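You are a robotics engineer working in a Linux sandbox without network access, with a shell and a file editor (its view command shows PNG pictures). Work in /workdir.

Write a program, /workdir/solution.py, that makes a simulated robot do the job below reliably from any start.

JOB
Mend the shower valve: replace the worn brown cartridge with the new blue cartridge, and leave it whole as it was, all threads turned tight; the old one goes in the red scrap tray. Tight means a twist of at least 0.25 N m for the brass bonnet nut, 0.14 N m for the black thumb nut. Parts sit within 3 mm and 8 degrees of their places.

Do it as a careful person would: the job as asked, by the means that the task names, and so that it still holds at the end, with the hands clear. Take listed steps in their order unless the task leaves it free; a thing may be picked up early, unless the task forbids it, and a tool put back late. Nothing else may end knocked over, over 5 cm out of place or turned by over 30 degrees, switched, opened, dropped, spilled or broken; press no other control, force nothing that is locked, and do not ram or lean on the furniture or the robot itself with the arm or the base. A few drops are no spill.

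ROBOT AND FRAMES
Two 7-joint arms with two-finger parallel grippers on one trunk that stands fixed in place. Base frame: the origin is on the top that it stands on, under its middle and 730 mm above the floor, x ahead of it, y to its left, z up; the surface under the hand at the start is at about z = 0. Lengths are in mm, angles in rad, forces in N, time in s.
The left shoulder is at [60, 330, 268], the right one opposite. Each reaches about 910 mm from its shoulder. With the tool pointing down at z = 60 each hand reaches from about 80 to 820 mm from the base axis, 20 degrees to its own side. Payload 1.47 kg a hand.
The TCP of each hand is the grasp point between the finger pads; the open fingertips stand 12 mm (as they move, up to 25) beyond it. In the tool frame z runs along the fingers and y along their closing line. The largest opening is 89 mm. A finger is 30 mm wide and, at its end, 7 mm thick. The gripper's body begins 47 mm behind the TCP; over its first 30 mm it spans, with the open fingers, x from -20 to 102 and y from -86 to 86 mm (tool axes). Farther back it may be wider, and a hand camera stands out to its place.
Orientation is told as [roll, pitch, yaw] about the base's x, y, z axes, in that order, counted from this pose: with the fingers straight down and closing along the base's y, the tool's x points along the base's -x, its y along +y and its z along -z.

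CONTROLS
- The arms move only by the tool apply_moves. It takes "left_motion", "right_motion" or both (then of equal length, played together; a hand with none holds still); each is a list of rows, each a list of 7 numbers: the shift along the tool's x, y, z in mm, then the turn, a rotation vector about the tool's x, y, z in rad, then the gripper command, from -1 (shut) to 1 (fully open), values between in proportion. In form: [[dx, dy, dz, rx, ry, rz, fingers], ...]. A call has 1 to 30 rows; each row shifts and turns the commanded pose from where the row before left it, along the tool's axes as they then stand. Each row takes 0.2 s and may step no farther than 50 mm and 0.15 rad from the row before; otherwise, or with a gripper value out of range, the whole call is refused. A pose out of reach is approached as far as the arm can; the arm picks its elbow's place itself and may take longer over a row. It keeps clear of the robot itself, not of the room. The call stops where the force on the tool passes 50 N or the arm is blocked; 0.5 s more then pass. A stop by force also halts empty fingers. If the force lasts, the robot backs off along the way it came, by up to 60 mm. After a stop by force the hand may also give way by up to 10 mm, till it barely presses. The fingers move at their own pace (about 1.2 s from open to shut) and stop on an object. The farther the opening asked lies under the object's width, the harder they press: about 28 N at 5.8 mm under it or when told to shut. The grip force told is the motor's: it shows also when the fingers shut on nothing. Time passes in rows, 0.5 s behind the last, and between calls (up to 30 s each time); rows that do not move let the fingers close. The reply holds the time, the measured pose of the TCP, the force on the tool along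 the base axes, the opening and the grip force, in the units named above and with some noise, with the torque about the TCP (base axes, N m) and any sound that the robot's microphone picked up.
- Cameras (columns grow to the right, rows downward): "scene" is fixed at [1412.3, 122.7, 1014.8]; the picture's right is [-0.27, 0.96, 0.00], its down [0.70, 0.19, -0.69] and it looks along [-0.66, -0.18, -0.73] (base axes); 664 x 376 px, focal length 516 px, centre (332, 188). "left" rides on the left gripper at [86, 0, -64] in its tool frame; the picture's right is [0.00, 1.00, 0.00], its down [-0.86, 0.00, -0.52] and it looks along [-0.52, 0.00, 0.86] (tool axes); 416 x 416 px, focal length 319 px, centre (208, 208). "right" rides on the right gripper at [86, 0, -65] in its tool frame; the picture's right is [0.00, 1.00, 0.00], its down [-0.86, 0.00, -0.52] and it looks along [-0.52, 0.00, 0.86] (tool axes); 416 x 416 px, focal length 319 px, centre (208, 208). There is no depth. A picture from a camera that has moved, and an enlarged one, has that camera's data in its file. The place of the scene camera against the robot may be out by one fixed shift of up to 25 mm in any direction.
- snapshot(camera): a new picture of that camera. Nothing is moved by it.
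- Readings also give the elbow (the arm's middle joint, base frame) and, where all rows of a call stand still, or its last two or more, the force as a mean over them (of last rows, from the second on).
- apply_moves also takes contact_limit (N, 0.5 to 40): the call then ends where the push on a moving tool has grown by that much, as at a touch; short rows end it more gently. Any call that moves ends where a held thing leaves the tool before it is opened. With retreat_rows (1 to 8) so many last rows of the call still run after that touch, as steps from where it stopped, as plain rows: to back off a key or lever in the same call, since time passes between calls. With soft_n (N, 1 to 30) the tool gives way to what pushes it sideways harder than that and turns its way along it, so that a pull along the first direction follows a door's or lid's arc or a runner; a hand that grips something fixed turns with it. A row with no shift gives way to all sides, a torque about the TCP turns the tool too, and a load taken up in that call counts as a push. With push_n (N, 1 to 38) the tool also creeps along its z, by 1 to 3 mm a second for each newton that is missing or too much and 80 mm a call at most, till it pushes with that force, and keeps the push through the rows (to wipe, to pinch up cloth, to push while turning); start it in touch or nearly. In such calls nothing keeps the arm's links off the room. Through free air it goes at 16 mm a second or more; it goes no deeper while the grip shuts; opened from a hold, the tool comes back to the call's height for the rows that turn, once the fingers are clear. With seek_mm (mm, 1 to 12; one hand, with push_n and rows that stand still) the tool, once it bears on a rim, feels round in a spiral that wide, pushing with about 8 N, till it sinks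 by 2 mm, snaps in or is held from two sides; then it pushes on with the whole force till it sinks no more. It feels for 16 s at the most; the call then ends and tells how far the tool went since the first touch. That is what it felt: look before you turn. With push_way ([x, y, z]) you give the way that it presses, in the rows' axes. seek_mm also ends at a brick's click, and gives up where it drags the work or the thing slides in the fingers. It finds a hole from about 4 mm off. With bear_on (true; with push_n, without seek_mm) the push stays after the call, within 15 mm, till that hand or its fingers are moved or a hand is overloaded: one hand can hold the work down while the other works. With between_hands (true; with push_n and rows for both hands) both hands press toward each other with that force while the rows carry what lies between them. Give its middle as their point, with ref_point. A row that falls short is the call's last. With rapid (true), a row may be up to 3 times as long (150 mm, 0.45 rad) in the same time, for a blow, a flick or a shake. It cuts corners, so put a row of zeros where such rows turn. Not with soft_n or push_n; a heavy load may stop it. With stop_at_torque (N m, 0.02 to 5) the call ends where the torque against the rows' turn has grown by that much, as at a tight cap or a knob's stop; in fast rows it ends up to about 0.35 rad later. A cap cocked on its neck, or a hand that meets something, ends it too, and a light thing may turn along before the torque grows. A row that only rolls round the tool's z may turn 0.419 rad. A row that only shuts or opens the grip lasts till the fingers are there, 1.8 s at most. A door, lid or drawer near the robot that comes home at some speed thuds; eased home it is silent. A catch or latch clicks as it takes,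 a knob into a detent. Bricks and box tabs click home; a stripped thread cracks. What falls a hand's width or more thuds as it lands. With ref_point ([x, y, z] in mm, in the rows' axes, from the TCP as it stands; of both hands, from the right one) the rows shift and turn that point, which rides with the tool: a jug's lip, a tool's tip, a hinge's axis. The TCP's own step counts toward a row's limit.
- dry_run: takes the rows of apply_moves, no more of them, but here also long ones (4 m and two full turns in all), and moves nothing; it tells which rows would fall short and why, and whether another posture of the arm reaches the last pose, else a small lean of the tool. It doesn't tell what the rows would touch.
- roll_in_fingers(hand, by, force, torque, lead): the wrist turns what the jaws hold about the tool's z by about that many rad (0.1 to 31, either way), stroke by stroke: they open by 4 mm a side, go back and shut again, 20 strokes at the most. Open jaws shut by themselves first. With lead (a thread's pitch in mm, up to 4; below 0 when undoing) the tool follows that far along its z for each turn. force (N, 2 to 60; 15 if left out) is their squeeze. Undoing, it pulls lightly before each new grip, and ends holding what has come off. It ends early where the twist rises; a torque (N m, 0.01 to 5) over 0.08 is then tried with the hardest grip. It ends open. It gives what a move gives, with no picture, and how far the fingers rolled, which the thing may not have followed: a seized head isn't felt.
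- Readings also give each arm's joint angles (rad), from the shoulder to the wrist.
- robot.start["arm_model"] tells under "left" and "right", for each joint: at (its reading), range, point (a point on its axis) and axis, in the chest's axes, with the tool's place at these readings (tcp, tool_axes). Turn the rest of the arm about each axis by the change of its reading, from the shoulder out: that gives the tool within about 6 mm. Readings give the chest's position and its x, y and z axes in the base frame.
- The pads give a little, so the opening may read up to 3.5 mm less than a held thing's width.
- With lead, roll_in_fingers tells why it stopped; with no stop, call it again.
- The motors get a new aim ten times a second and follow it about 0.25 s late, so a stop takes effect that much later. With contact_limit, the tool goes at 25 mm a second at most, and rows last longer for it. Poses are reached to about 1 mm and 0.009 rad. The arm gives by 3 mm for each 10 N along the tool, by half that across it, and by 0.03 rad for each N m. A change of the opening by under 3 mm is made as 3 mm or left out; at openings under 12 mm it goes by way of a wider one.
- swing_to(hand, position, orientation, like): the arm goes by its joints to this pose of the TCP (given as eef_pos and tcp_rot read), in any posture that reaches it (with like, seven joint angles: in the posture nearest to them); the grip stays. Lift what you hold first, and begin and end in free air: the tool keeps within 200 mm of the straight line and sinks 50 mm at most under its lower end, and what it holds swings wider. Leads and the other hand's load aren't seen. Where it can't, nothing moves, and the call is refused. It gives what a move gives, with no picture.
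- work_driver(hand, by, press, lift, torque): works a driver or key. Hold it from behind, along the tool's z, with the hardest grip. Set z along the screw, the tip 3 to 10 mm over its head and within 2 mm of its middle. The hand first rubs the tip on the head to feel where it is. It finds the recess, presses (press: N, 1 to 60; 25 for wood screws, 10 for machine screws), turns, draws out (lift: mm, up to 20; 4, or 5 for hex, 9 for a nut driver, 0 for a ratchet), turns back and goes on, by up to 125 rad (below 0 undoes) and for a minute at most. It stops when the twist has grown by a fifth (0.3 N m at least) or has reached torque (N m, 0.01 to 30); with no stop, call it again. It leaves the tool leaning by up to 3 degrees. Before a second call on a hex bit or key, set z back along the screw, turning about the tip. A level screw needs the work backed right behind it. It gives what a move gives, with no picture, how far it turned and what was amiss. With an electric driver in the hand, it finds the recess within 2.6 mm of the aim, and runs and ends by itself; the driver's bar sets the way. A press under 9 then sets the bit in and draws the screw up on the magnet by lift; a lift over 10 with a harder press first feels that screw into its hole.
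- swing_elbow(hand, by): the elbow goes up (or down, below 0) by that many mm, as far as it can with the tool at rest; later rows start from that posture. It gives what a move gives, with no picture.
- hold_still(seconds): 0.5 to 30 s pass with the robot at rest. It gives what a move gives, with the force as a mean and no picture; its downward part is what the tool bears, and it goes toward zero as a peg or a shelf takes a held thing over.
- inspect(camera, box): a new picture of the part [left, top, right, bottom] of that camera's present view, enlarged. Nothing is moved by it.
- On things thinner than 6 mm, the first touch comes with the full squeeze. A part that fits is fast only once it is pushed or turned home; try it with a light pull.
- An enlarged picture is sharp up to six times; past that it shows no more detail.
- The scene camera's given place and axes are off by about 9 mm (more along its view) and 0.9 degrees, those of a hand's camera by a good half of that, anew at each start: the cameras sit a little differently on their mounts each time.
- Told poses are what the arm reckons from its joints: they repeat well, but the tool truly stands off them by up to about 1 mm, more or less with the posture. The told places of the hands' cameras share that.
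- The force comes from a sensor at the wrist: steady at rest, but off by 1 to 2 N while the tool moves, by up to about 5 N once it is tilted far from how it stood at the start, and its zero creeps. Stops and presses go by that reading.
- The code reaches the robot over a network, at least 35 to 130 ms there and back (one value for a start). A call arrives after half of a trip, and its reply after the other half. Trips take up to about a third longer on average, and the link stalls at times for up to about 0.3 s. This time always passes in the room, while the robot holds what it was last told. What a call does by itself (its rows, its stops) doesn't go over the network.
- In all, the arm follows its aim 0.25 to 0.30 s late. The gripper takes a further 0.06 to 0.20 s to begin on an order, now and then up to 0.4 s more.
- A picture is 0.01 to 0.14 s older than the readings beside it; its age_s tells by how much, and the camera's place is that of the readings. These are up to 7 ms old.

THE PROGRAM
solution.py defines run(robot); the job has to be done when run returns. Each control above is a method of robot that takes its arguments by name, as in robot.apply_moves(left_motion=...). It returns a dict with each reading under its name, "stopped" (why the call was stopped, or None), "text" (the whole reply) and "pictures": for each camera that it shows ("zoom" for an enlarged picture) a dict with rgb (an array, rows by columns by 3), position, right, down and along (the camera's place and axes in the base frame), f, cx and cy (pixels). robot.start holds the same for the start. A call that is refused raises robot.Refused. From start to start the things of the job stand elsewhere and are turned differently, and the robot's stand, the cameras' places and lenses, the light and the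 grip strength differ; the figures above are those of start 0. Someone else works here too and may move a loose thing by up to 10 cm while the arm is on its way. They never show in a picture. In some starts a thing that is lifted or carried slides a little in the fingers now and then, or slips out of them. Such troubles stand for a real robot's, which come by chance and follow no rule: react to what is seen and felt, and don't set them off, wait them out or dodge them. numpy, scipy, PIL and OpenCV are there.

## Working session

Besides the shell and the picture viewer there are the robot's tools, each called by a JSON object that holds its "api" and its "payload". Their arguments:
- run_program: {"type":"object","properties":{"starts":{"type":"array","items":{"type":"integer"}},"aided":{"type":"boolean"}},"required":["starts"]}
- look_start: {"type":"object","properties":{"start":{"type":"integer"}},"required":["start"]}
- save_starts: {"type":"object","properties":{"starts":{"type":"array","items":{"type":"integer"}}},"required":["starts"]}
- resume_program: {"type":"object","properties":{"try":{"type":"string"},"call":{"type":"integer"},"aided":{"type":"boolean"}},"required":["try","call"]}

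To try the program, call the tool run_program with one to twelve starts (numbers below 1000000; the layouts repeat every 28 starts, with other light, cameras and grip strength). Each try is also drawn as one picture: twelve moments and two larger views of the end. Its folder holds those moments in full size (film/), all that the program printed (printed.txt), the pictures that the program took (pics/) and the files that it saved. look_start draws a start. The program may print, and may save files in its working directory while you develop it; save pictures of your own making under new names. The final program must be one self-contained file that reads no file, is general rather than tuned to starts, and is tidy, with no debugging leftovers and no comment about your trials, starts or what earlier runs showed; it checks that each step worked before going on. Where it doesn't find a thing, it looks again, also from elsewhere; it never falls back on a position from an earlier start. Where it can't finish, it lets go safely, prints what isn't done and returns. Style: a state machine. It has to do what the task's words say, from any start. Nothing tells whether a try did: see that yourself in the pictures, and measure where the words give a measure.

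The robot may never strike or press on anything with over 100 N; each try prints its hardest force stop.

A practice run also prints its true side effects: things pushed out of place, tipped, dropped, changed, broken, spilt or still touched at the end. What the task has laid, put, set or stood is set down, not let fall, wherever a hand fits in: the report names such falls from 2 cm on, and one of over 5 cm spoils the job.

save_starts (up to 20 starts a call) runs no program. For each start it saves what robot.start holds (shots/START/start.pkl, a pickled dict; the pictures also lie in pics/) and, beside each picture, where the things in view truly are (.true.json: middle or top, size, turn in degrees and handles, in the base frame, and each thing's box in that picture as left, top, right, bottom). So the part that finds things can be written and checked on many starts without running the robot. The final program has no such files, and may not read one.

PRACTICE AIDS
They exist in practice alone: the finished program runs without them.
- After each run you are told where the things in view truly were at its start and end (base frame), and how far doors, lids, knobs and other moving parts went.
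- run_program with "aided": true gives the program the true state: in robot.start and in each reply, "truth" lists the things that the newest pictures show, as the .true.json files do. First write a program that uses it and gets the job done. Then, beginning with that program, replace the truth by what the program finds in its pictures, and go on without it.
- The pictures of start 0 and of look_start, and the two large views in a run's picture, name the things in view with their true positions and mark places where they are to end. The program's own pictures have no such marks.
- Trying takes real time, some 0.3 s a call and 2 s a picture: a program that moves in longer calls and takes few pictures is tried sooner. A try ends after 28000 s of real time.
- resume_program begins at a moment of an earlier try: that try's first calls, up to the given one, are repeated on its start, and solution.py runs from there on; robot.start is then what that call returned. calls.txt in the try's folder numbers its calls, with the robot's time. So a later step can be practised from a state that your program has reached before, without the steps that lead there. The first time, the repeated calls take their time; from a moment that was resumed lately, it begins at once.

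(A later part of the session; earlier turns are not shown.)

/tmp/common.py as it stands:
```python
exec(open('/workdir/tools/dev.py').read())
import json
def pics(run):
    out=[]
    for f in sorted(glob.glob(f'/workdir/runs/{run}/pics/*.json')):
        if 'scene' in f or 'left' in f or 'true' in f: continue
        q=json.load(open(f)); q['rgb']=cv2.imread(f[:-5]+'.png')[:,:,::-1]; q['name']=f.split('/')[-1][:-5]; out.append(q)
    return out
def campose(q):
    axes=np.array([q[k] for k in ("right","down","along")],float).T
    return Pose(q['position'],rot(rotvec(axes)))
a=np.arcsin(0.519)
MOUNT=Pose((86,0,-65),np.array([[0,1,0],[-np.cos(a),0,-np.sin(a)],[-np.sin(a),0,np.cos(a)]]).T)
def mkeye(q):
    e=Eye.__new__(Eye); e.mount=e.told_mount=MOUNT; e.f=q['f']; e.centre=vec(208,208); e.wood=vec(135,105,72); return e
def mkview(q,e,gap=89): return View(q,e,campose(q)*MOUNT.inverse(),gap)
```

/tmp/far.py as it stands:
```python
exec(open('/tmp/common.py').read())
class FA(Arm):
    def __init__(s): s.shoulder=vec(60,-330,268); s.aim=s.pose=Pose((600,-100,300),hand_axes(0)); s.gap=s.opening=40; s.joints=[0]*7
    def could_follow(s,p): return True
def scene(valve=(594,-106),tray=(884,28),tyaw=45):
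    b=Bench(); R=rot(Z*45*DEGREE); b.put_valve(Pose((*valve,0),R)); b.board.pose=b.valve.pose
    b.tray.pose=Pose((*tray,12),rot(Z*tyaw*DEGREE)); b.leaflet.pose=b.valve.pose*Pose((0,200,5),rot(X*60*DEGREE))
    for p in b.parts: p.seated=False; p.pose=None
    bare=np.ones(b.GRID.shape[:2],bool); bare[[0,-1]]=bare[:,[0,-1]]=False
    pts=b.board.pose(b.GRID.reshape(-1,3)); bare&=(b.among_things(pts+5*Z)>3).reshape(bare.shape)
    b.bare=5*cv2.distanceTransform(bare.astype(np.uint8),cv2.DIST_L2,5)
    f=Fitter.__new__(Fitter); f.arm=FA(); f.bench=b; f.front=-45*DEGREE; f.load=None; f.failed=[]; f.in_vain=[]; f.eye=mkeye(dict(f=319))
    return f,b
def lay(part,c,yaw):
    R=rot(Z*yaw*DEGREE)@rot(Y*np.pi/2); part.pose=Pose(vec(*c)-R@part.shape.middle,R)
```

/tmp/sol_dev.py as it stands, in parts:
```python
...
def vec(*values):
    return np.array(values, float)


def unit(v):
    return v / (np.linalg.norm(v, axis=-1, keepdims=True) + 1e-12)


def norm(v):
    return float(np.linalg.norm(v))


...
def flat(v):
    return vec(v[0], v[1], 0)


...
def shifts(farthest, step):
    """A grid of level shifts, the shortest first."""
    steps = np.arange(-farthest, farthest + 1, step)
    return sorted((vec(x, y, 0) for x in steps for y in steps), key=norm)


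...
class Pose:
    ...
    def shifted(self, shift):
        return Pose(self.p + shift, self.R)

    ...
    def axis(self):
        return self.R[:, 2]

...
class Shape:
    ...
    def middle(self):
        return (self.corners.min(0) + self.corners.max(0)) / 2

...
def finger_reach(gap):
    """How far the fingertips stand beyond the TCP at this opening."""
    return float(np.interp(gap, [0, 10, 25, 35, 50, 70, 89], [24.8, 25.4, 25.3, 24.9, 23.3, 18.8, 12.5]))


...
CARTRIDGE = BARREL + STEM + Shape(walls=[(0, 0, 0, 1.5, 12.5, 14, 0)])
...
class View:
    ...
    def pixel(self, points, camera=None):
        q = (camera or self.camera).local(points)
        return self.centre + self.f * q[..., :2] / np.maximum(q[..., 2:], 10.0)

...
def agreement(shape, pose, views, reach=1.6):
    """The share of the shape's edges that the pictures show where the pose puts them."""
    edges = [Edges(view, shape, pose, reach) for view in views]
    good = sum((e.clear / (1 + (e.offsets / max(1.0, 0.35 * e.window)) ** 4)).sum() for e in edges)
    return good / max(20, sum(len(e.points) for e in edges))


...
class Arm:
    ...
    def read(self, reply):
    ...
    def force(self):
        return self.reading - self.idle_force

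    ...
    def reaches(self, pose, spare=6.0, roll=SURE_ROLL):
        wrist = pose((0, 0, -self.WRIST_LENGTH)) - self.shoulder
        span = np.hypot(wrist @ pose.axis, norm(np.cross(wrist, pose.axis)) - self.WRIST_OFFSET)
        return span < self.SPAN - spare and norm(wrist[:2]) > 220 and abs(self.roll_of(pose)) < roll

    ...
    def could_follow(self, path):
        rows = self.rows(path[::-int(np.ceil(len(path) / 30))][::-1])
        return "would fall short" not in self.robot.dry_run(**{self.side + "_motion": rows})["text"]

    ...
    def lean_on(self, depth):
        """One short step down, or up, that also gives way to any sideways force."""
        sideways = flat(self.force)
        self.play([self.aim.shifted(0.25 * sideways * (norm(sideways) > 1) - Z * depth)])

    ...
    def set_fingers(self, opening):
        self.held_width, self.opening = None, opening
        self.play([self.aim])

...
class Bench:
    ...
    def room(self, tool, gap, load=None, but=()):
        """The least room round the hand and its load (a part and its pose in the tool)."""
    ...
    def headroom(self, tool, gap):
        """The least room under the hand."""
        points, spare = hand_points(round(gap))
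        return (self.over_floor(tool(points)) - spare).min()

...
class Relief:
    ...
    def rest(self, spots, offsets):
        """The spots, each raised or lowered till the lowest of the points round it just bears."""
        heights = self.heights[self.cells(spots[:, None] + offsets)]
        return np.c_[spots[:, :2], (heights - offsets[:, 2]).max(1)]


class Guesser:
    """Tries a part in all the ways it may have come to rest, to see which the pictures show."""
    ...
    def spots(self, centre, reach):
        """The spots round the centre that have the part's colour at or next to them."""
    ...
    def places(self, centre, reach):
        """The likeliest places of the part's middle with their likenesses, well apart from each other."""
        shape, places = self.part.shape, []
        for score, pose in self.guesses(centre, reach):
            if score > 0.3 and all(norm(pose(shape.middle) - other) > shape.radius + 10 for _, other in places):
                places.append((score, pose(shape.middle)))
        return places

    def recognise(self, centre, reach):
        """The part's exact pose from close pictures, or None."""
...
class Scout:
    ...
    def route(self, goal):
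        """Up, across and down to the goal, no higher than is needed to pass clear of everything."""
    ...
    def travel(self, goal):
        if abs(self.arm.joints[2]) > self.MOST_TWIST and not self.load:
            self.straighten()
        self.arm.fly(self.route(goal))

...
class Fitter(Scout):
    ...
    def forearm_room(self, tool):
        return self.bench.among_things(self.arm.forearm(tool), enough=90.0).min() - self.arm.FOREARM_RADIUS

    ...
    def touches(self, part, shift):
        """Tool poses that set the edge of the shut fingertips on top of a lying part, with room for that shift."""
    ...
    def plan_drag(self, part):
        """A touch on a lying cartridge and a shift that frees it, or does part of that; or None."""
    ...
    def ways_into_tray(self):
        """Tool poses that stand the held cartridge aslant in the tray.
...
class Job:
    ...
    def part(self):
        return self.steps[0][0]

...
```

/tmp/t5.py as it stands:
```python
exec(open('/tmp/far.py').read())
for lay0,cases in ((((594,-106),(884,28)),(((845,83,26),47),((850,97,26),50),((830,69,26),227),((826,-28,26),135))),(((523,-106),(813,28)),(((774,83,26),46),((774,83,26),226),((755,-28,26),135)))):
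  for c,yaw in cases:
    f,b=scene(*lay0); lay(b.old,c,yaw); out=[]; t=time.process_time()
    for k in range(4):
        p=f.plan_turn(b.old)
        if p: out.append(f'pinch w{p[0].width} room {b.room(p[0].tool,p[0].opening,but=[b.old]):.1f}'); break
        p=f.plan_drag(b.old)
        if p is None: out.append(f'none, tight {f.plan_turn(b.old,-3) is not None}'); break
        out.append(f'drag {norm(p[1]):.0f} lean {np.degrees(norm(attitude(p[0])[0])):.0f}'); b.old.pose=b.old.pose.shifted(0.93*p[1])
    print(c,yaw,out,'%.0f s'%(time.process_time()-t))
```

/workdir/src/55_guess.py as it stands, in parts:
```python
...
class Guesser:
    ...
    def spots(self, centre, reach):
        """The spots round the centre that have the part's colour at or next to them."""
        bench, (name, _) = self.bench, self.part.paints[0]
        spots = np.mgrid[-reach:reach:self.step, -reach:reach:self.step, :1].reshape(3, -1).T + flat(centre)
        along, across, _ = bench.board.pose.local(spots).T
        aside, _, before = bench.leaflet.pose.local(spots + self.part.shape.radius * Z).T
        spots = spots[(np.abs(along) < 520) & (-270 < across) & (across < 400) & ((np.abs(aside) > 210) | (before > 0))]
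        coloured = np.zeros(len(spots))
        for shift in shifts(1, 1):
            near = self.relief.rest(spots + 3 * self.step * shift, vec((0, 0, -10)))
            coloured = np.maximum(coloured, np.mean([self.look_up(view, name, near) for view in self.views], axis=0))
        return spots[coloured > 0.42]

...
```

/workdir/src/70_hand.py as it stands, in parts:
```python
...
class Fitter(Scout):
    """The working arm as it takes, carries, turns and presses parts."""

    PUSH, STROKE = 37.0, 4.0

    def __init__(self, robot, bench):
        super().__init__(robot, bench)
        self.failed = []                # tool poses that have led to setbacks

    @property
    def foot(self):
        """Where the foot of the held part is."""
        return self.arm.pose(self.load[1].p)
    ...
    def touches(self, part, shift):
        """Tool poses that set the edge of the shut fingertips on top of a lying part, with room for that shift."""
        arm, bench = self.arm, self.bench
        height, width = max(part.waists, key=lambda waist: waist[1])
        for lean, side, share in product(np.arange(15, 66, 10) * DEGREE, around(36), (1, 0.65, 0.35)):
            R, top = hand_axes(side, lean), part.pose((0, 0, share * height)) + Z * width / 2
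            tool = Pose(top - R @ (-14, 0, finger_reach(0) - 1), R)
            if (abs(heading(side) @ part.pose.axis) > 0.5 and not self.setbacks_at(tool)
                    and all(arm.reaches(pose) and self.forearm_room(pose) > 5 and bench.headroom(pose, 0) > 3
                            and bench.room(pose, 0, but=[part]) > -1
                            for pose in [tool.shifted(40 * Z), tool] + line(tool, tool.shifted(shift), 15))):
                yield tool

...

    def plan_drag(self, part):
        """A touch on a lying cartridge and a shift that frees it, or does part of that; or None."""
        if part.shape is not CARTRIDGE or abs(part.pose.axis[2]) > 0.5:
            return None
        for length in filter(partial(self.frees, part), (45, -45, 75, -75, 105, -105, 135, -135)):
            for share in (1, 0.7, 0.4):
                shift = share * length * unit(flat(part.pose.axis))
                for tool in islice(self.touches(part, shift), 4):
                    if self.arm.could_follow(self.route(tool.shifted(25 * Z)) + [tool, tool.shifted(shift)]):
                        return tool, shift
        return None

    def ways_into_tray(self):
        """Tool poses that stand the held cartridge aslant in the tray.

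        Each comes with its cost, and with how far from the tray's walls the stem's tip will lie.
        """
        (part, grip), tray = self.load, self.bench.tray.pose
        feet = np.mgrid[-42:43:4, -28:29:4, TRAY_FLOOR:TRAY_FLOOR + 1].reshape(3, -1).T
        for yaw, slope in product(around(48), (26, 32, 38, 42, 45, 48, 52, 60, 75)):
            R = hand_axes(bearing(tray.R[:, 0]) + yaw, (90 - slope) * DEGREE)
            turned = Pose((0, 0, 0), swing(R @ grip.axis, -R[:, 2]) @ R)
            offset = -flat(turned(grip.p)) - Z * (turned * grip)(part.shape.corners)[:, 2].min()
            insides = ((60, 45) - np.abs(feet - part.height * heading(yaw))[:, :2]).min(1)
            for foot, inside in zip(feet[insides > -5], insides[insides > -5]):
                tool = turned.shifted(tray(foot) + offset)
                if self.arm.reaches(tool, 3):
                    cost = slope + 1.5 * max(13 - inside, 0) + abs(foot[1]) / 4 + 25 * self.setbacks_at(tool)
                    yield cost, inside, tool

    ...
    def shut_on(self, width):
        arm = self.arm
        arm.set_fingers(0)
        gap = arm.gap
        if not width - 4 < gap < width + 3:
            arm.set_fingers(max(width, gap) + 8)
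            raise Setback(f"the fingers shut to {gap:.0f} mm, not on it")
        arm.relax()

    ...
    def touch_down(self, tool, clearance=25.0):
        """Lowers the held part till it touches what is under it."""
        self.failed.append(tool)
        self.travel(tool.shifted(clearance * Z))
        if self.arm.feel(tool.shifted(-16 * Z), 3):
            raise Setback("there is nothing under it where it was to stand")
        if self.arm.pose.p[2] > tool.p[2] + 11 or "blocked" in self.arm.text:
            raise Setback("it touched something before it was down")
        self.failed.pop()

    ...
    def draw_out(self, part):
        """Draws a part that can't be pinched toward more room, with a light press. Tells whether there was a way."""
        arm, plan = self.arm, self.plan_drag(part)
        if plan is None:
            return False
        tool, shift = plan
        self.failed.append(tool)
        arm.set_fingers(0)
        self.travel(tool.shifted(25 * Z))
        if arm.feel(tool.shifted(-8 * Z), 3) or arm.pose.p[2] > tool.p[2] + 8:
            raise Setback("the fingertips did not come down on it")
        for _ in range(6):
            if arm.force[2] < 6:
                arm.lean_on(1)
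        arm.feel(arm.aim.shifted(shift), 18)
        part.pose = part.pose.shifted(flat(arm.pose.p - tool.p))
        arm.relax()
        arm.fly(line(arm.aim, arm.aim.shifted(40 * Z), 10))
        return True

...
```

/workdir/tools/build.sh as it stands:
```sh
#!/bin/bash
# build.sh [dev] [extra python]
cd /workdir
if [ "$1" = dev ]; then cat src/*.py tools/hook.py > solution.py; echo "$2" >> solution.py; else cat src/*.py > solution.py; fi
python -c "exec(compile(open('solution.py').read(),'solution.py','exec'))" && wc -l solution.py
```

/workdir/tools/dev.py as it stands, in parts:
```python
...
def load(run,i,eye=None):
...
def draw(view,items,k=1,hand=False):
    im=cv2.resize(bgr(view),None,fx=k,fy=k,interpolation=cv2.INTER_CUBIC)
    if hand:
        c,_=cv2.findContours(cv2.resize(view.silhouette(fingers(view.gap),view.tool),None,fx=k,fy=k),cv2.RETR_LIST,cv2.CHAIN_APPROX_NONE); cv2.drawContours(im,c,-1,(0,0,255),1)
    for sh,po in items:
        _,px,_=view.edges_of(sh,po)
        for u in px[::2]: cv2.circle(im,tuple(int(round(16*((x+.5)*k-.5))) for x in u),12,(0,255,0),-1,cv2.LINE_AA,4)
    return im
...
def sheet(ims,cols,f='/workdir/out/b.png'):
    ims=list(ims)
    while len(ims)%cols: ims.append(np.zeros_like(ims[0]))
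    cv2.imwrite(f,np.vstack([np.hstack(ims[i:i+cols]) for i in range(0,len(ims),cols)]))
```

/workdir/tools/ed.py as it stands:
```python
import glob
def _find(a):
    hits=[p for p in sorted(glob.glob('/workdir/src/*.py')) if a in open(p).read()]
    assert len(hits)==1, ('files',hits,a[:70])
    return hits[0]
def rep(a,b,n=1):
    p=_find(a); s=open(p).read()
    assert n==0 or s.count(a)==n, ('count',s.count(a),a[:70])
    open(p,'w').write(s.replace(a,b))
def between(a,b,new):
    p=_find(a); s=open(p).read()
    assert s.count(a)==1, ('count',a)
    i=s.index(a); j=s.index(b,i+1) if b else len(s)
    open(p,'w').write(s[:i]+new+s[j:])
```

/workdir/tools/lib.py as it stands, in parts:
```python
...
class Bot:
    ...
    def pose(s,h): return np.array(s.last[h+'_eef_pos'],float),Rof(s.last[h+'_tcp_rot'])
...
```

```bash
cd /workdir && python - <<'E'
exec(open('/workdir/tools/ed.py').read())
rep('''        """Tool poses that set the edge of the shut fingertips on top of a lying part, with room for that shift."""''',
    '''        """Tool poses that set the fingertips astride the top of a lying part, with room for that shift."""''')
rep("(1, 0.65, 0.35)):","(1, 0.75, 0.5)):")
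rep("R @ (-14, 0, finger_reach(0) - 1), R)","R @ (-14, 0, finger_reach(self.ASTRIDE) - 1), R)")
rep('''                    and all(arm.reaches(pose) and self.forearm_room(pose) > 5 and bench.headroom(pose, 0) > 3
                            and bench.room(pose, 0, but=[part]) > -1
''','''                    and all(arm.reaches(pose) and self.forearm_room(pose) > 5 and bench.headroom(pose, self.ASTRIDE) > 3
                            and bench.room(pose, self.ASTRIDE, but=[part]) > -1
''')
rep("    PUSH, STROKE = 37.0, 4.0\n","    PUSH, STROKE, ASTRIDE = 37.0, 4.0, 12\n")
between('''    def plan_drag(self, part):''','''    def ways_into_tray(self):''','''    def plan_drag(self, part):
        """A touch on a lying cartridge and a short shift toward where it can be pinched, or None."""
        if part.shape is not CARTRIDGE or abs(part.pose.axis[2]) > 0.5:
            return None
        for length in filter(partial(self.frees, part), (45, -45, 75, -75, 105, -105, 135, -135)):
            shift = np.sign(length) * 45 * unit(flat(part.pose.axis))
            for tool in islice(self.touches(part, shift), 6):
                if self.arm.could_follow(self.route(tool.shifted(25 * Z)) + [tool, tool.shifted(shift)]):
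                    return tool, shift
        return None

''')
rep('''        arm.set_fingers(0)
        self.travel(tool.shifted(25 * Z))''','''        arm.set_fingers(self.ASTRIDE)
        self.travel(tool.shifted(25 * Z))''')
rep('''            if arm.force[2] < 6:
                arm.lean_on(1)''','''            if arm.force[2] < 4:
                arm.lean_on(1)''')
rep('''        self.failed.append(tool)
        arm.set_fingers(self.ASTRIDE)''','''        self.failed.append(tool)
        arm.set_fingers(self.ASTRIDE)''')
E
python /tmp/t5.py; sed -i '/f.search=search/d' /tmp/setup108.py; tools/build.sh dev "$(cat /tmp/setup108.py; echo 'DEV.update(tmax=1100)')"
```

```text
(845, 83, 26) 47 ['drag 45 lean 45', 'drag 45 lean 35', 'pinch w28 room 3.9'] 4 s
(850, 97, 26) 50 ['drag 45 lean 55', 'drag 45 lean 35', 'pinch w10 room 2.3'] 5 s
(830, 69, 26) 227 ['none, tight True'] 5 s
(826, -28, 26) 135 ['drag 45 lean 35', 'pinch w10 room 2.0'] 2 s
(774, 83, 26) 46 ['drag 45 lean 25', 'drag 45 lean 15', 'pinch w28 room 10.8'] 7 s
(774, 83, 26) 226 ['drag 45 lean 35', 'drag 45 lean 25', 'pinch w10 room 9.8'] 6 s
(755, -28, 26) 135 ['drag 45 lean 15', 'pinch w10 room 3.2'] 3 s
2270 solution.py
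```

{"api": "resume_program", "payload": {"try": "039_start108", "call": 241}}

```text
start 108: the program ran to its end; ended at 1197 s after 223 calls; force stops 0; side effects: none; picture: runs/044_start108/film.png
truly, at the start (base frame, mm): new blue cartridge middle [517.0, -28.0, 60.0], turned 89.0 degrees; white shower knob middle [594.0, -106.0, 155.0], turned 45.0 degrees; nickel cover plate middle [594.0, -106.0, 127.0], turned 45.0 degrees; black thumb nut middle [552.0, -148.0, 128.0], turned 45.0 degrees; black thumb nut middle [636.0, -64.0, 128.0], turned 45.0 degrees; red scrap tray top [884.0, 28.0, 16.0], turned 45.0 degrees; leaflet middle [405.0, 83.0, 133.0], turned 49.0 degrees; shower valve middle [594.0, -106.0, 74.0], turned 45.0 degrees; shower valve board middle [629.0, -141.0, 12.0], turned 45.0 degrees
truly, at the end (base frame, mm): new blue cartridge middle [517.0, -28.0, 60.0], turned 89.0 degrees; white shower knob middle [706.0, -212.0, 29.0], turned 75.0 degrees; brass bonnet nut middle [352.0, -254.0, 25.0], turned -50.0 degrees; nickel cover plate middle [452.0, -296.0, 21.0], turned 75.0 degrees; black thumb nut middle [593.0, -297.0, 19.0], turned -2.0 degrees; black thumb nut middle [397.0, -185.0, 19.0], turned -46.0 degrees; worn brown cartridge middle [576.0, -369.0, 60.0], turned 5.0 degrees; red scrap tray top [884.0, 28.0, 16.0], turned 45.0 degrees; shower valve middle [594.0, -106.0, 74.0], turned 45.0 degrees; shower valve board middle [629.0, -141.0, 12.0], turned 45.0 degrees; leaflet middle [405.0, 83.0, 133.0], turned 49.0 degrees; red scrap tray middle [884.0, 28.0, 27.0], turned 45.0 degrees
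] gap 42.2 J 0.4 0.7 0.3 1.1 -0.2 1.3 -1.8 E -22/184
    #222 t1197 apply1 [632.3, -1.7, 197.1] [-0.001, -0.005, -0.757] F [-0.3, 0.0, -0.4] gap 42.2 J 0.4 0.7 0.3 1.1 -0.2 1.3 -1.8 E -22/184
  examine worn cartridge [658.57 -27.78  61.85] 34.56 -> None cpu5.2
pick_up, worn cartridge: it is not to be seen
== back_off [worn cartridge] call 223 t1197 wall811
.........................................................................................................................................................................................................................................................................................................................................................................................................................................................................................................................................................................................................................................................................................................................................................................................................................................................................................................................................................................................................................................................................................................................................................................................................................................................................................................................................................................................................................................................................................................................................................................................................................................................................................................................................................................................................................................................................................................................................................................................................................................................................................................................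...........................................................
END calls 223 t 1196.8 wall 811 cpu 101
```

```bash
cd /workdir; cp out/solution_039.py solution.py; cut -c1-215 runs/$(ls runs | tail -1)/printed.txt | grep -v '^\.\.\.\.' | grep -v -E "^    #[0-9]+ t[0-9]+ apply[0-9]+ .* E [-0-9/]+$|place_for|plan_turn.*None|first_hold.*None|plan_turn worn cartridge 4" | head -70
```

```text
start None {}
== pick_up [worn cartridge] call 0 t0 wall0
    #3 t749 swing0 [475.9, -134.5, 389.6] [0.002, 0.002, -2.705] F [0.1, -0.2, -0.2] gap 8.0 J 0.3 -0.0 0.1 1.6 0.0 1.6 0.0 E 1/295
  examine worn cartridge [844.6   84.17  26.  ] 39.56 -> P[812.17  50.89  26.99] tilt90.0@46 yaw-43.8 cpu4.5
== turn_upright [worn cartridge] call 10 t762 wall34
  plan_drag worn cartridge -> (P[814.51  61.    68.13] tilt135.0@0 yaw-0.0 [-31.13 -32.49  -0.  ]) cpu2.0
    #16 t776 apply9c [815.3, 61.0, 67.2] [0.0, 0.789, 3.138] F [0.4, -0.8, -0.4] gap 12.2 J 0.8 1.4 -0.6 0.7 0.2 0.5 0.7 E 19/6 r9: TOUCH
    #22 t783 apply12c [785.2, 29.4, 66.3] [-0.007, 0.797, 3.138] F [1.3, 0.6, 3.4] gap 11.5 J 0.9 1.2 -0.6 1.2 0.2 0.2 0.7 E 61/69
== pick_up [worn cartridge] call 26 t787 wall81
  examine worn cartridge [815.72  53.59  26.99] 39.56 -> P[782.52  19.16  25.62] tilt90.0@45 yaw-44.8 cpu4.7
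== turn_upright [worn cartridge] call 32 t798 wall99
  plan_drag worn cartridge -> (P[799.73  39.03  67.62] tilt145.0@0 yaw-0.0 [-31.71 -31.93  -0.  ]) cpu1.1
    #38 t813 apply9c [800.1, 38.6, 67.7] [0.004, 0.613, -3.134] F [0.1, -0.3, 0.1] gap 12.2 J 0.7 1.3 -0.5 0.8 0.2 0.6 0.5 E 26/35 r9: TOUCH
    #43 t819 apply12c [769.2, 8.4, 67.3] [0.0, 0.617, -3.133] F [1.6, 0.4, 3.9] gap 12.2 J 0.8 1.1 -0.5 1.2 0.3 0.4 0.5 E 58/97
== pick_up [worn cartridge] call 46 t822 wall163
  examine worn cartridge [785.46  22.23  25.62] 39.56 -> P[750.78 -12.32  25.22] tilt90.0@45 yaw-44.9 cpu5.6
== turn_upright [worn cartridge] call 54 t836 wall194
  plan_turn worn cartridge -> (Hold([769.26   6.22  43.33] lean[ 17.71 -17.65   0.  ] side45 w28 o43 c1.38) P[ 403.69 -432.68   43.95] tilt155.0@-15 yaw-14.9) cpu1.0
    #59 t850 apply11c [768.5, 6.3, 44.0] [-0.002, 0.435, -2.356] F [0.3, -0.6, -0.8] gap 42.9 J 0.5 1.1 -0.1 1.0 0.4 0.6 -0.6 E 18/84
    #61 t853 apply3c [768.3, 5.7, 55.6] [-0.002, 0.433, -2.356] F [0.2, -0.7, -1.3] gap 27.2 J 0.5 1.1 -0.1 1.0 0.4 0.7 -0.6 E 17/90
    #64 t864 apply11c [404.0, -432.7, 42.6] [0.002, 0.435, 2.878] F [0.2, -0.4, -1.1] gap 27.2 J -1.0 0.0 0.7 3.0 -0.0 -0.3 -0.0 E -4/292 r9: TOUCH
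== pick_up [worn cartridge] call 66 t866 wall239
    #70 t876 swing0 [510.9, -418.7, 390.0] [0.0, 0.003, 2.944] F [0.3, -0.2, -0.4] gap 42.2 J -0.1 -0.0 -0.1 1.6 -0.0 1.6 0.0 E -0/295
  examine worn cartridge [ 425.41 -438.53   24.77] 39.56 -> P[ 379.19 -426.26   24.56] tilt90.0@-15 yaw75.1 cpu5.1
== turn_upright [worn cartridge] call 74 t882 wall269
  plan_turn worn cartridge -> (Hold([ 408.   -433.94   42.67] lean[ 6.44 24.16  0.  ] side-15 w28 o43 c0.86) P[ 561.18 -372.14   43.72] tilt118.7@15 yaw15.1) cpu1.4
    #79 t897 apply13c [407.5, -434.4, 43.3] [0.005, -0.44, 2.883] F [0.0, -0.5, 0.1] gap 42.2 J -0.4 0.3 0.1 2.2 -0.0 1.1 0.0 E -6/265
    #81 t899 apply3c [407.7, -434.4, 55.6] [0.005, -0.438, 2.883] F [0.2, -0.3, -1.0] gap 27.5 J -0.4 0.3 0.1 2.2 -0.0 1.1 0.0 E -5/268
    #83 t906 apply11c [561.3, -371.4, 43.8] [-0.009, 1.078, -2.883] F [0.2, -0.8, -1.2] gap 27.5 J -0.4 0.3 0.2 2.5 2.5 0.8 -3.0 E -1/258 r9: TOUCH
== pick_up [worn cartridge] call 85 t909 wall308
  examine worn cartridge [ 580.6  -366.21   60.56] 39.56 -> None cpu0.3
  places [591. -97.  87.] [ 591. -153.  111.] [ 401. -265.   78.] [626. -33.  69.] [ 541. -181.   76.] 10 cpu3.3
  examine worn cartridge [590.55 -96.63  87.16] 34.56 -> None cpu4.9
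  examine worn cartridge [ 590.55 -152.77  111.02] 34.56 -> None cpu4.4
  examine worn cartridge [ 401.1  -265.03   77.75] 34.56 -> None cpu4.3
  places [ 597. -103.   97.] [ 593. -106.  157.] [ 379. -236.   58.] [ 561. -145.  122.] [646. -75. 121.] 14 cpu5.5
    #133 t1013 swing0 [496.1, -185.2, 390.5] [0.004, 0.001, -2.822] F [-0.3, -0.4, -0.2] gap 42.2 J 0.3 -0.0 -0.0 1.6 -0.0 1.6 0.0 E 0/295
  examine worn cartridge [ 596.55 -103.05   96.7 ] 34.56 -> None cpu5.2
  examine worn cartridge [ 593.27 -105.79  157.  ] 34.56 -> None cpu4.6
  examine worn cartridge [ 379.03 -236.37   57.58] 34.56 -> None cpu4.6
  places [ 591. -101.   95.] [626. -52. 121.] [ 593. -106.  157.] [ 542. -157.   96.] [661. -80.  73.] 6 cpu2.5
    #167 t1082 swing0 [470.3, -123.0, 389.7] [0.002, 0.004, -2.677] F [0.1, -0.3, -0.3] gap 42.2 J 0.5 -0.0 -0.0 1.6 -0.0 1.6 0.0 E -0/295
  examine worn cartridge [625.74 -52.02 120.66] 34.56 -> None cpu5.1
  examine worn cartridge [ 541.54 -157.27   96.2 ] 34.56 -> None cpu5.0
  examine worn cartridge [660.83 -80.09  73.42] 34.56 -> None cpu5.0
  places [ 364. -266.   61.] [ 525. -182.  103.] [ 602. -105.   96.] [ 560. -161.  148.] [659. -28.  62.] 14 cpu4.2
    #206 t1162 swing0 [510.7, -236.1, 389.6] [-0.005, 0.0, -2.941] F [-0.2, -0.1, -0.2] gap 42.2 J 0.1 -0.0 0.1 1.6 0.0 1.6 0.0 E 1/295
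  examine worn cartridge [ 363.87 -266.35   61.  ] 34.56 -> None cpu5.0
  examine worn cartridge [ 560.34 -161.1   147.79] 34.56 -> None cpu4.1
  examine worn cartridge [658.57 -27.78  61.85] 34.56 -> None cpu5.2
pick_up, worn cartridge: it is not to be seen
== back_off [worn cartridge] call 223 t1197 wall811
END calls 223 t 1196.8 wall 811 cpu 101
```

```bash
cd /workdir && cat > /tmp/t11.py <<'E'
exec(open('/tmp/far.py').read())
n=len(glob.glob('runs/044_start108/v*.pkl')); vs=[load('044_start108',i) for i in range(min(n,24))]
P=vec(580.6,-366.2,60.6)
idx=[v.idx for v in vs if norm(v.pixel(P)-vec(*v.rgb.shape[1::-1])/2)<60 and v.f>400]; print(idx)
V=[vs[i] for i in idx[-3:]]; b=V[0].bench; g=Guesser(b,b.old,V)
t=time.process_time(); r=g.recognise(P,39.56); print('spots',len(g.spots(P,39.56)),fmt(r),r and agreement(b.old.shape,r,V),'%.1f s'%(time.process_time()-t))
O=[v for v in vs[idx[-1]+1:] if v.f<400][:4]; t=time.process_time()
print([(round(s,2),p.round()) for s,p in Guesser(b,b.old,O).places(P,390)[:6]],'%.1f s'%(time.process_time()-t))
sheet([cv2.resize(draw(v,[(b.old.shape,r)] if r else []),(400,400)) for v in V],3)
E
python /tmp/t11.py; python - <<'E'
exec(open('/workdir/tools/ed.py').read())
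rep('''        """The spots round the centre that have the part's colour at or next to them."""
        bench, (name, _) = self.bench, self.part.paints[0]''','''        """The spots round the centre that have the part's colour next to them, or over them as if it stood."""
        bench, (name, piece) = self.bench, self.part.paints[0]''')
rep('''        for shift in shifts(1, 1):
            near = self.relief.rest(spots + 3 * self.step * shift, vec((0, 0, -10)))
''','''        for shift in [3 * self.step * shift + 10 * Z for shift in shifts(1, 1)] + [piece.middle[2] * Z]:
            near = self.relief.rest(spots + shift, vec(-shift * Z))
''')
E
python /tmp/t11.py
```

```text
[12, 13, 14]
spots 0 None None 0.1 s
[(np.float64(0.59), array([591., -97.,  87.])), (np.float64(0.51), array([ 591., -153.,  111.])), (np.float64(0.47), array([ 401., -265.,   78.])), (np.float64(0.46), array([626., -33.,  69.])), (np.float64(0.42), array([ 541., -181.,   76.])), (np.float64(0.38), array([ 380., -230.,   33.]))] 3.3 s
[12, 13, 14]
spots 5 P[ 576.73 -367.82   12.1 ] tilt0.0@83 yaw41.8 0.6779994256160796 3.6 s
[(np.float64(0.59), array([591., -97.,  87.])), (np.float64(0.54), array([ 577., -370.,   59.])), (np.float64(0.51), array([ 584., -153.,  116.])), (np.float64(0.47), array([ 394., -265.,   74.])), (np.float64(0.46), array([626., -33.,  69.])), (np.float64(0.42), array([ 541., -181.,   76.]))] 3.8 s
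```

View /workdir/out/b.png

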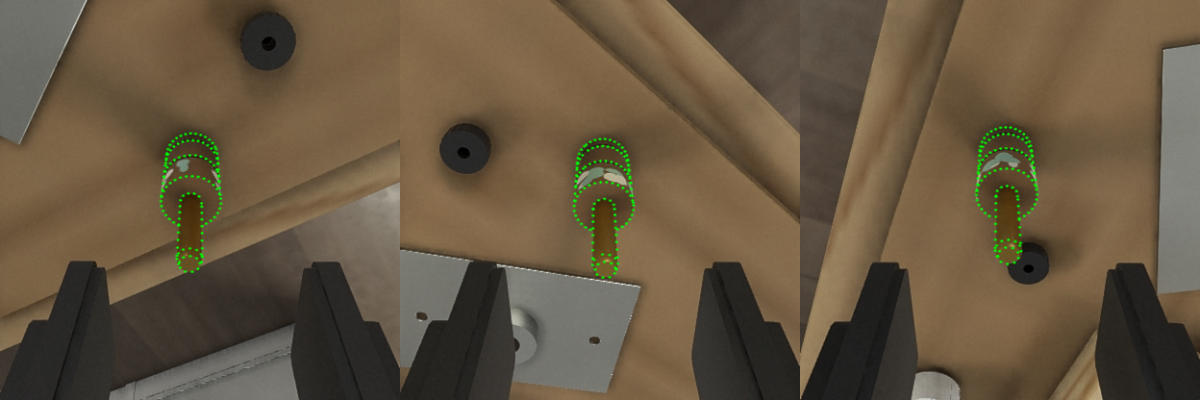

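```bash
cd /workdir && tools/build.sh dev "$(cat /tmp/setup108.py; echo 'DEV.update(tmax=1000)')"
```

```text
2270 solution.py
```

{"api": "resume_program", "payload": {"try": "039_start108", "call": 241}}

```text
start 108: the program ran to its end; ended at 1081 s after 179 calls; force stops 0; side effects: none; picture: runs/045_start108/film.png
truly, at the start (base frame, mm): new blue cartridge middle [517.0, -28.0, 60.0], turned 89.0 degrees; white shower knob middle [594.0, -106.0, 155.0], turned 45.0 degrees; nickel cover plate middle [594.0, -106.0, 127.0], turned 45.0 degrees; black thumb nut middle [552.0, -148.0, 128.0], turned 45.0 degrees; black thumb nut middle [636.0, -64.0, 128.0], turned 45.0 degrees; red scrap tray top [884.0, 28.0, 16.0], turned 45.0 degrees; leaflet middle [405.0, 83.0, 133.0], turned 49.0 degrees; shower valve middle [594.0, -106.0, 74.0], turned 45.0 degrees; shower valve board middle [629.0, -141.0, 12.0], turned 45.0 degrees
truly, at the end (base frame, mm): white shower knob middle [706.0, -212.0, 29.0], turned 75.0 degrees; brass bonnet nut middle [352.0, -254.0, 25.0], turned -50.0 degrees; nickel cover plate middle [452.0, -296.0, 21.0], turned 75.0 degrees; black thumb nut middle [593.0, -297.0, 19.0], turned -2.0 degrees; black thumb nut middle [396.0, -184.0, 19.0], turned -46.0 degrees; worn brown cartridge middle [551.0, -369.0, 26.0], turned 135.0 degrees; red scrap tray top [884.0, 28.0, 16.0], turned 45.0 degrees; shower valve middle [594.0, -106.0, 74.0], turned 45.0 degrees; shower valve board middle [629.0, -141.0, 12.0], turned 45.0 degrees; light bulb middle [-14.0, 622.0, 202.0], turned 135.0 degrees; radio tuning knob middle [56.0, 760.0, 206.0], turned to 0.0 degrees (shut 0.0, open 270.0); leaflet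 middle [405.0, 83.0, 133.0], turned 49.0 degrees; radio volume knob middle [28.0, 797.0, 206.0], turned to 0.0 degrees (shut 0.0, open 270.0)
truly, parts that move: radio tuning knob turns from 0 (shut) to 270 (open) degrees: 0 at the start, 0 to 0 on the way, 0 at the end; radio volume knob turns from 0 (shut) to 270 (open) degrees: 0 at the start, 0 to 0 on the way, 0 at the end
/291
    #178 t1080 apply1 [529.8, -329.2, 196.3] [0.0, 0.005, -1.291] F [-0.1, -0.2, -0.7] gap 42.2 J -0.8 0.1 0.9 2.1 -0.0 1.0 -1.8 E -11/291
  examine worn cartridge [ 539.29 -364.59   60.67] 34.56 -> P[ 584.29 -334.75   25.24] tilt90.0@-134 yaw135.5 cpu3.8
  first_hold worn cartridge -> None cpu0.0
== turn_upright [worn cartridge] call 179 t1080 wall478
......................................................................................................................................................................................................................................................................................................................................................................................................................................................................................................................................................................................................................................................................................................................................................................................................................................................................................................................................................................................................................................................................................................................................................................................................................................................................................................................................................................................................................................................................................................................................................................................................................................................................................................................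..............................................................................................................................................................................................................................................................................................................................................................................................................................................................
END calls 179 t 1080.3 wall 478 cpu 74
```

```bash
cd /workdir; tools/build.sh; python tools/lint.py | head; awk 'length>120' solution.py | head; cut -c1-175 runs/$(ls runs | tail -1)/printed.txt | grep -E "^==|examine|plan_drag|^[a-z_]+,|Not done|tray_is|END" | head -40; diff <(cat src_bak_039/*.py) solution.py
```

```text
2076 solution.py
unused ['_', '__add__', '__call__', '__mul__']
shadows raised_to {'z'}
shadows at {'z', 'r'}
shadows distance {'z', 'r'}
shadows outline {'z', 'r'}
shadows turned_part {'z', 'r'}
shadows rectangle {'z'}
shadows at_height {'z'}
shadows colour {'r'}
undefined reaches {'SURE_ROLL'}
== pick_up [worn cartridge] call 0 t0 wall0
  examine worn cartridge [844.6   84.17  26.  ] 39.56 -> P[811.98  50.7   27.  ] tilt90.0@46 yaw-43.7 cpu4.5
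== turn_upright [worn cartridge] call 10 t762 wall33
  plan_drag worn cartridge -> (P[814.3   60.82  68.14] tilt135.0@0 yaw-0.0 [-31.08 -32.54  -0.  ]) cpu1.9
== pick_up [worn cartridge] call 24 t785 wall70
  examine worn cartridge [813.88  54.23  27.  ] 39.56 -> P[780.3   19.95  25.9 ] tilt90.0@45 yaw-45.3 cpu4.7
== turn_upright [worn cartridge] call 31 t797 wall95
  plan_drag worn cartridge -> (P[797.67  39.66  67.91] tilt145.0@0 yaw-0.0 [-31.97 -31.67  -0.  ]) cpu1.1
== pick_up [worn cartridge] call 45 t821 wall144
  examine worn cartridge [782.87  22.32  25.9 ] 39.56 -> P[747.34 -13.17  25.01] tilt89.4@45 yaw131.4 cpu4.6
== turn_upright [worn cartridge] call 53 t834 wall172
== pick_up [worn cartridge] call 65 t864 wall207
  examine worn cartridge [ 551.38 -367.44   25.44] 39.56 -> None cpu3.6
  examine worn cartridge [589.4  -90.85  85.52] 34.56 -> None cpu4.0
  examine worn cartridge [ 378.9  -259.25   74.22] 34.56 -> None cpu3.9
  examine worn cartridge [ 561.33 -175.05  118.15] 34.56 -> None cpu3.7
  examine worn cartridge [ 596.55 -103.05   96.7 ] 34.56 -> None cpu3.9
  examine worn cartridge [ 593.27 -105.79  157.  ] 34.56 -> None cpu3.7
  examine worn cartridge [645.67 -67.97 111.02] 34.56 -> None cpu4.2
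  examine worn cartridge [ 548.56 -136.22  125.63] 34.56 -> None cpu4.3
  examine worn cartridge [506.46  88.31  46.  ] 34.56 -> None cpu0.3
  examine worn cartridge [660.83 -80.09  79.31] 34.56 -> None cpu4.6
  examine worn cartridge [ 539.29 -364.59   60.67] 34.56 -> P[ 584.29 -334.75   25.24] tilt90.0@-134 yaw135.5 cpu3.8
== turn_upright [worn cartridge] call 179 t1080 wall478
END calls 179 t 1080.3 wall 478 cpu 74
9c9
< from functools import cached_property, lru_cache
---
> from functools import cached_property, lru_cache, partial
993c993
<             scores.append(0.7 * edges.mean(1) + 0.3 * np.mean(colours, axis=0))
---
>             scores.append(0.7 * edges.sum(1) / max(len(points), 1) + 0.3 * np.mean(colours, axis=0))
997,998c997,998
<         """The spots round the centre that have the part's colour at or next to them."""
<         bench, (name, _) = self.bench, self.part.paints[0]
---
>         """The spots round the centre that have the part's colour next to them, or over them as if it stood."""
>         bench, (name, piece) = self.bench, self.part.paints[0]
1004,1005c1004,1005
<         for shift in shifts(1, 1):
<             near = self.relief.rest(spots + 3 * self.step * shift, vec((0, 0, -10)))
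---
>         for shift in [3 * self.step * shift + 10 * Z for shift in shifts(1, 1)] + [piece.middle[2] * Z]:
>             near = self.relief.rest(spots + shift, vec(-shift * Z))
1379c1379
<     PUSH, STROKE = 37.0, 4.0
---
>     PUSH, STROKE, ASTRIDE = 37.0, 4.0, 12
1542c1542
<     def plan_turn(self, part):
---
>     def plan_turn(self, part, margin=1.5):
1544c1544
<         plans = []
---
>         plans, tried = [], []
1548,1558c1548,1588
<         plans.sort(key=lambda plan: plan[0])
<         for margin in (1.5, -3.0):
<             tried = []
<             for _, tool, width in plans:
<                 fresh = len(tried) < 12 and all(norm(rotvec(tool.R.T @ other.R)) > 0.1 for other in tried)
<                 hold = fresh and self.rate(part, tool, width, margin)
<                 if hold:
<                     tried.append(tool)
<                     place = self.can_approach(part, hold) and self.place_for(part, tool.inverse() * part.pose, width)
<                     if place:
<                         return hold, place
---
>         for _, tool, width in sorted(plans, key=lambda plan: plan[0]):
>             fresh = len(tried) < 12 and all(norm(rotvec(tool.R.T @ other.R)) > 0.1 for other in tried)
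>             hold = fresh and self.rate(part, tool, width, margin)
>             if hold:
>                 tried.append(tool)
>                 place = self.can_approach(part, hold) and self.place_for(part, tool.inverse() * part.pose, width)
>                 if place:
>                     return hold, place
>         return None
> 
>     def touches(self, part, shift):
>         """Tool poses that set the fingertips astride the top of a lying part, with room for that shift."""
>         arm, bench = self.arm, self.bench
>         height, width = max(part.waists, key=lambda waist: waist[1])
>         for lean, side, share in product(np.arange(15, 66, 10) * DEGREE, around(36), (1, 0.75, 0.5)):
>             R, top = hand_axes(side, lean), part.pose((0, 0, share * height)) + Z * width / 2
>             tool = Pose(top - R @ (-14, 0, finger_reach(self.ASTRIDE) - 1), R)
>             if (abs(heading(side) @ part.pose.axis) > 0.5 and not self.setbacks_at(tool)
>                     and all(arm.reaches(pose) and self.forearm_room(pose) > 5 and bench.headroom(pose, self.ASTRIDE) > 3
>                             and bench.room(pose, self.ASTRIDE, but=[part]) > -1
>                             for pose in [tool.shifted(40 * Z), tool] + line(tool, tool.shifted(shift), 15))):
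>                 yield tool
> 
>     def frees(self, part, length):
>         """Whether a lying part can slide so far along its axis, and be pinched there with room to spare."""
>         lying = part.pose
>         spine = lying(np.outer(np.arange(min(length, 0), part.height + max(length, 0), 3), Z))
>         part.pose = lying.shifted(0.85 * length * unit(flat(lying.axis)))
>         freed = self.bench.among_things(spine, [part]).min() > 5 and self.plan_turn(part, 4.0) is not None
>         part.pose = lying
>         return freed
> 
>     def plan_drag(self, part):
>         """A touch on a lying cartridge and a short shift toward where it can be pinched, or None."""
>         if part.shape is not CARTRIDGE or abs(part.pose.axis[2]) > 0.5:
>             return None
>         for length in filter(partial(self.frees, part), (45, -45, 75, -75, 105, -105, 135, -135)):
>             shift = np.sign(length) * 45 * unit(flat(part.pose.axis))
>             for tool in islice(self.touches(part, shift), 6):
>                 if self.arm.could_follow(self.route(tool.shifted(25 * Z)) + [tool, tool.shifted(shift)]):
>                     return tool, shift
1666a1697,1716
>     def draw_out(self, part):
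>         """Draws a part that can't be pinched toward more room, with a light press. Tells whether there was a way."""
>         arm, plan = self.arm, self.plan_drag(part)
>         if plan is None:
>             return False
>         tool, shift = plan
>         self.failed.append(tool)
>         arm.set_fingers(self.ASTRIDE)
>         self.travel(tool.shifted(25 * Z))
>         if arm.feel(tool.shifted(-8 * Z), 3) or arm.pose.p[2] > tool.p[2] + 8:
>             raise Setback("the fingertips did not come down on it")
>         for _ in range(6):
>             if arm.force[2] < 4:
>                 arm.lean_on(1)
>         arm.feel(arm.aim.shifted(shift), 18)
>         part.pose = part.pose.shifted(flat(arm.pose.p - tool.p))
>         arm.relax()
>         arm.fly(line(arm.aim, arm.aim.shifted(40 * Z), 10))
>         return True
> 
1905a1956,1958
>         if plan is None and fitter.draw_out(part):
>             return self.pick_up
>         plan = plan or fitter.plan_turn(part, -3.0)
```

```bash
cd /workdir && md5sum solution.py out/solution_039.py && wc -l solution.py && grep -n "DEV\b" solution.py | head; python -c "import ast;ast.parse(open('solution.py').read());print('ok')"; python tools/lint.py | tail -5; ls runs | tail -5; ls /tmp/bash_jobs.$UID | wc -l; ps aux --sort=-%cpu | head -5
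```

```text
a15a0bd782b18e58dc8fccbddaba5a0a  solution.py
70d0637eb87a31eb471fecc09f074efb  out/solution_039.py
2076 solution.py
ok
shadows colour {'r'}
undefined reaches {'SURE_ROLL'}
shadows learn_wood {'r'}
shadows slip_over {'r'}
foreign attrs ['BORDER_REPLICATE', 'CC_STAT_AREA', 'DIST_L2', 'GaussianBlur', 'INTER_LINEAR', 'MORPH_BLACKHAT', 'MORPH_OPEN', 'Refused', 'Rodrigues', 'Sobel', 'T', '__name__', 'abs', 'all', 'any', 'append', 'apply_moves', 'arange', 'arccos', 'arctan2', 'argmax', 'argsort', 'array', 'as_euler', 'as_matrix', 'as_rotvec', 'asarray', 'ascontiguousarray', 'astype', 'c_', 'ceil', 'clip', 'concatenate', 'connectedComponentsWithStats', 'convexHull', 'cos', 'cross', 'diag', 'dilate', 'distanceTransform', 'dot', 'dry_run', 'erode', 'error', 'fillConvexPoly', 'float32', 'from_euler', 'from_matrix', 'full', 'geomspace', 'get', 'group', 'hypot', 'index', 'indices', 'inf', 'insert', 'inspect', 'int32', 'interp', 'linalg', 'linspace', 'log', 'max', 'maximum', 'mean', 'median', 'mgrid', 'min', 'minimum', 'morphologyEx', 'moveaxis', 'ndindex', 'ones', 'outer', 'pi', 'pop', 'ptp', 'pyrDown', 'r_', 'remap', 'replace', 'reshape', 'sign', 'sin', 'snapshot', 'sqrt', 'subtract', 'sum', 'tolist', 'transpose', 'uint8', 'unique', 'vstack', 'where', 'zeros']
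041_start108
042_start108
043_start108
044_start108
045_start108
1
USER       PID %CPU %MEM    VSZ   RSS TTY      STAT START   TIME COMMAND
root         1  0.3  0.3  67540 14752 ?        S<Ll Dec30   7:30 /process_api --firecracker-init --addr 0.0.0.0:2024 --max-ws-buffer-size 32768 --block-local-connections --log-vsock-port 5002 --control-vsock-port 5001 --listen-vsock-port 2024 --tcp-readiness-only --auth-required
root     14762  0.2  0.0      0     0 ?        I    18:24   0:13 [kdamond.0]
root     14954  0.0  0.0      0     0 ?        I    19:03   0:00 [kworker/1:2-events]
```

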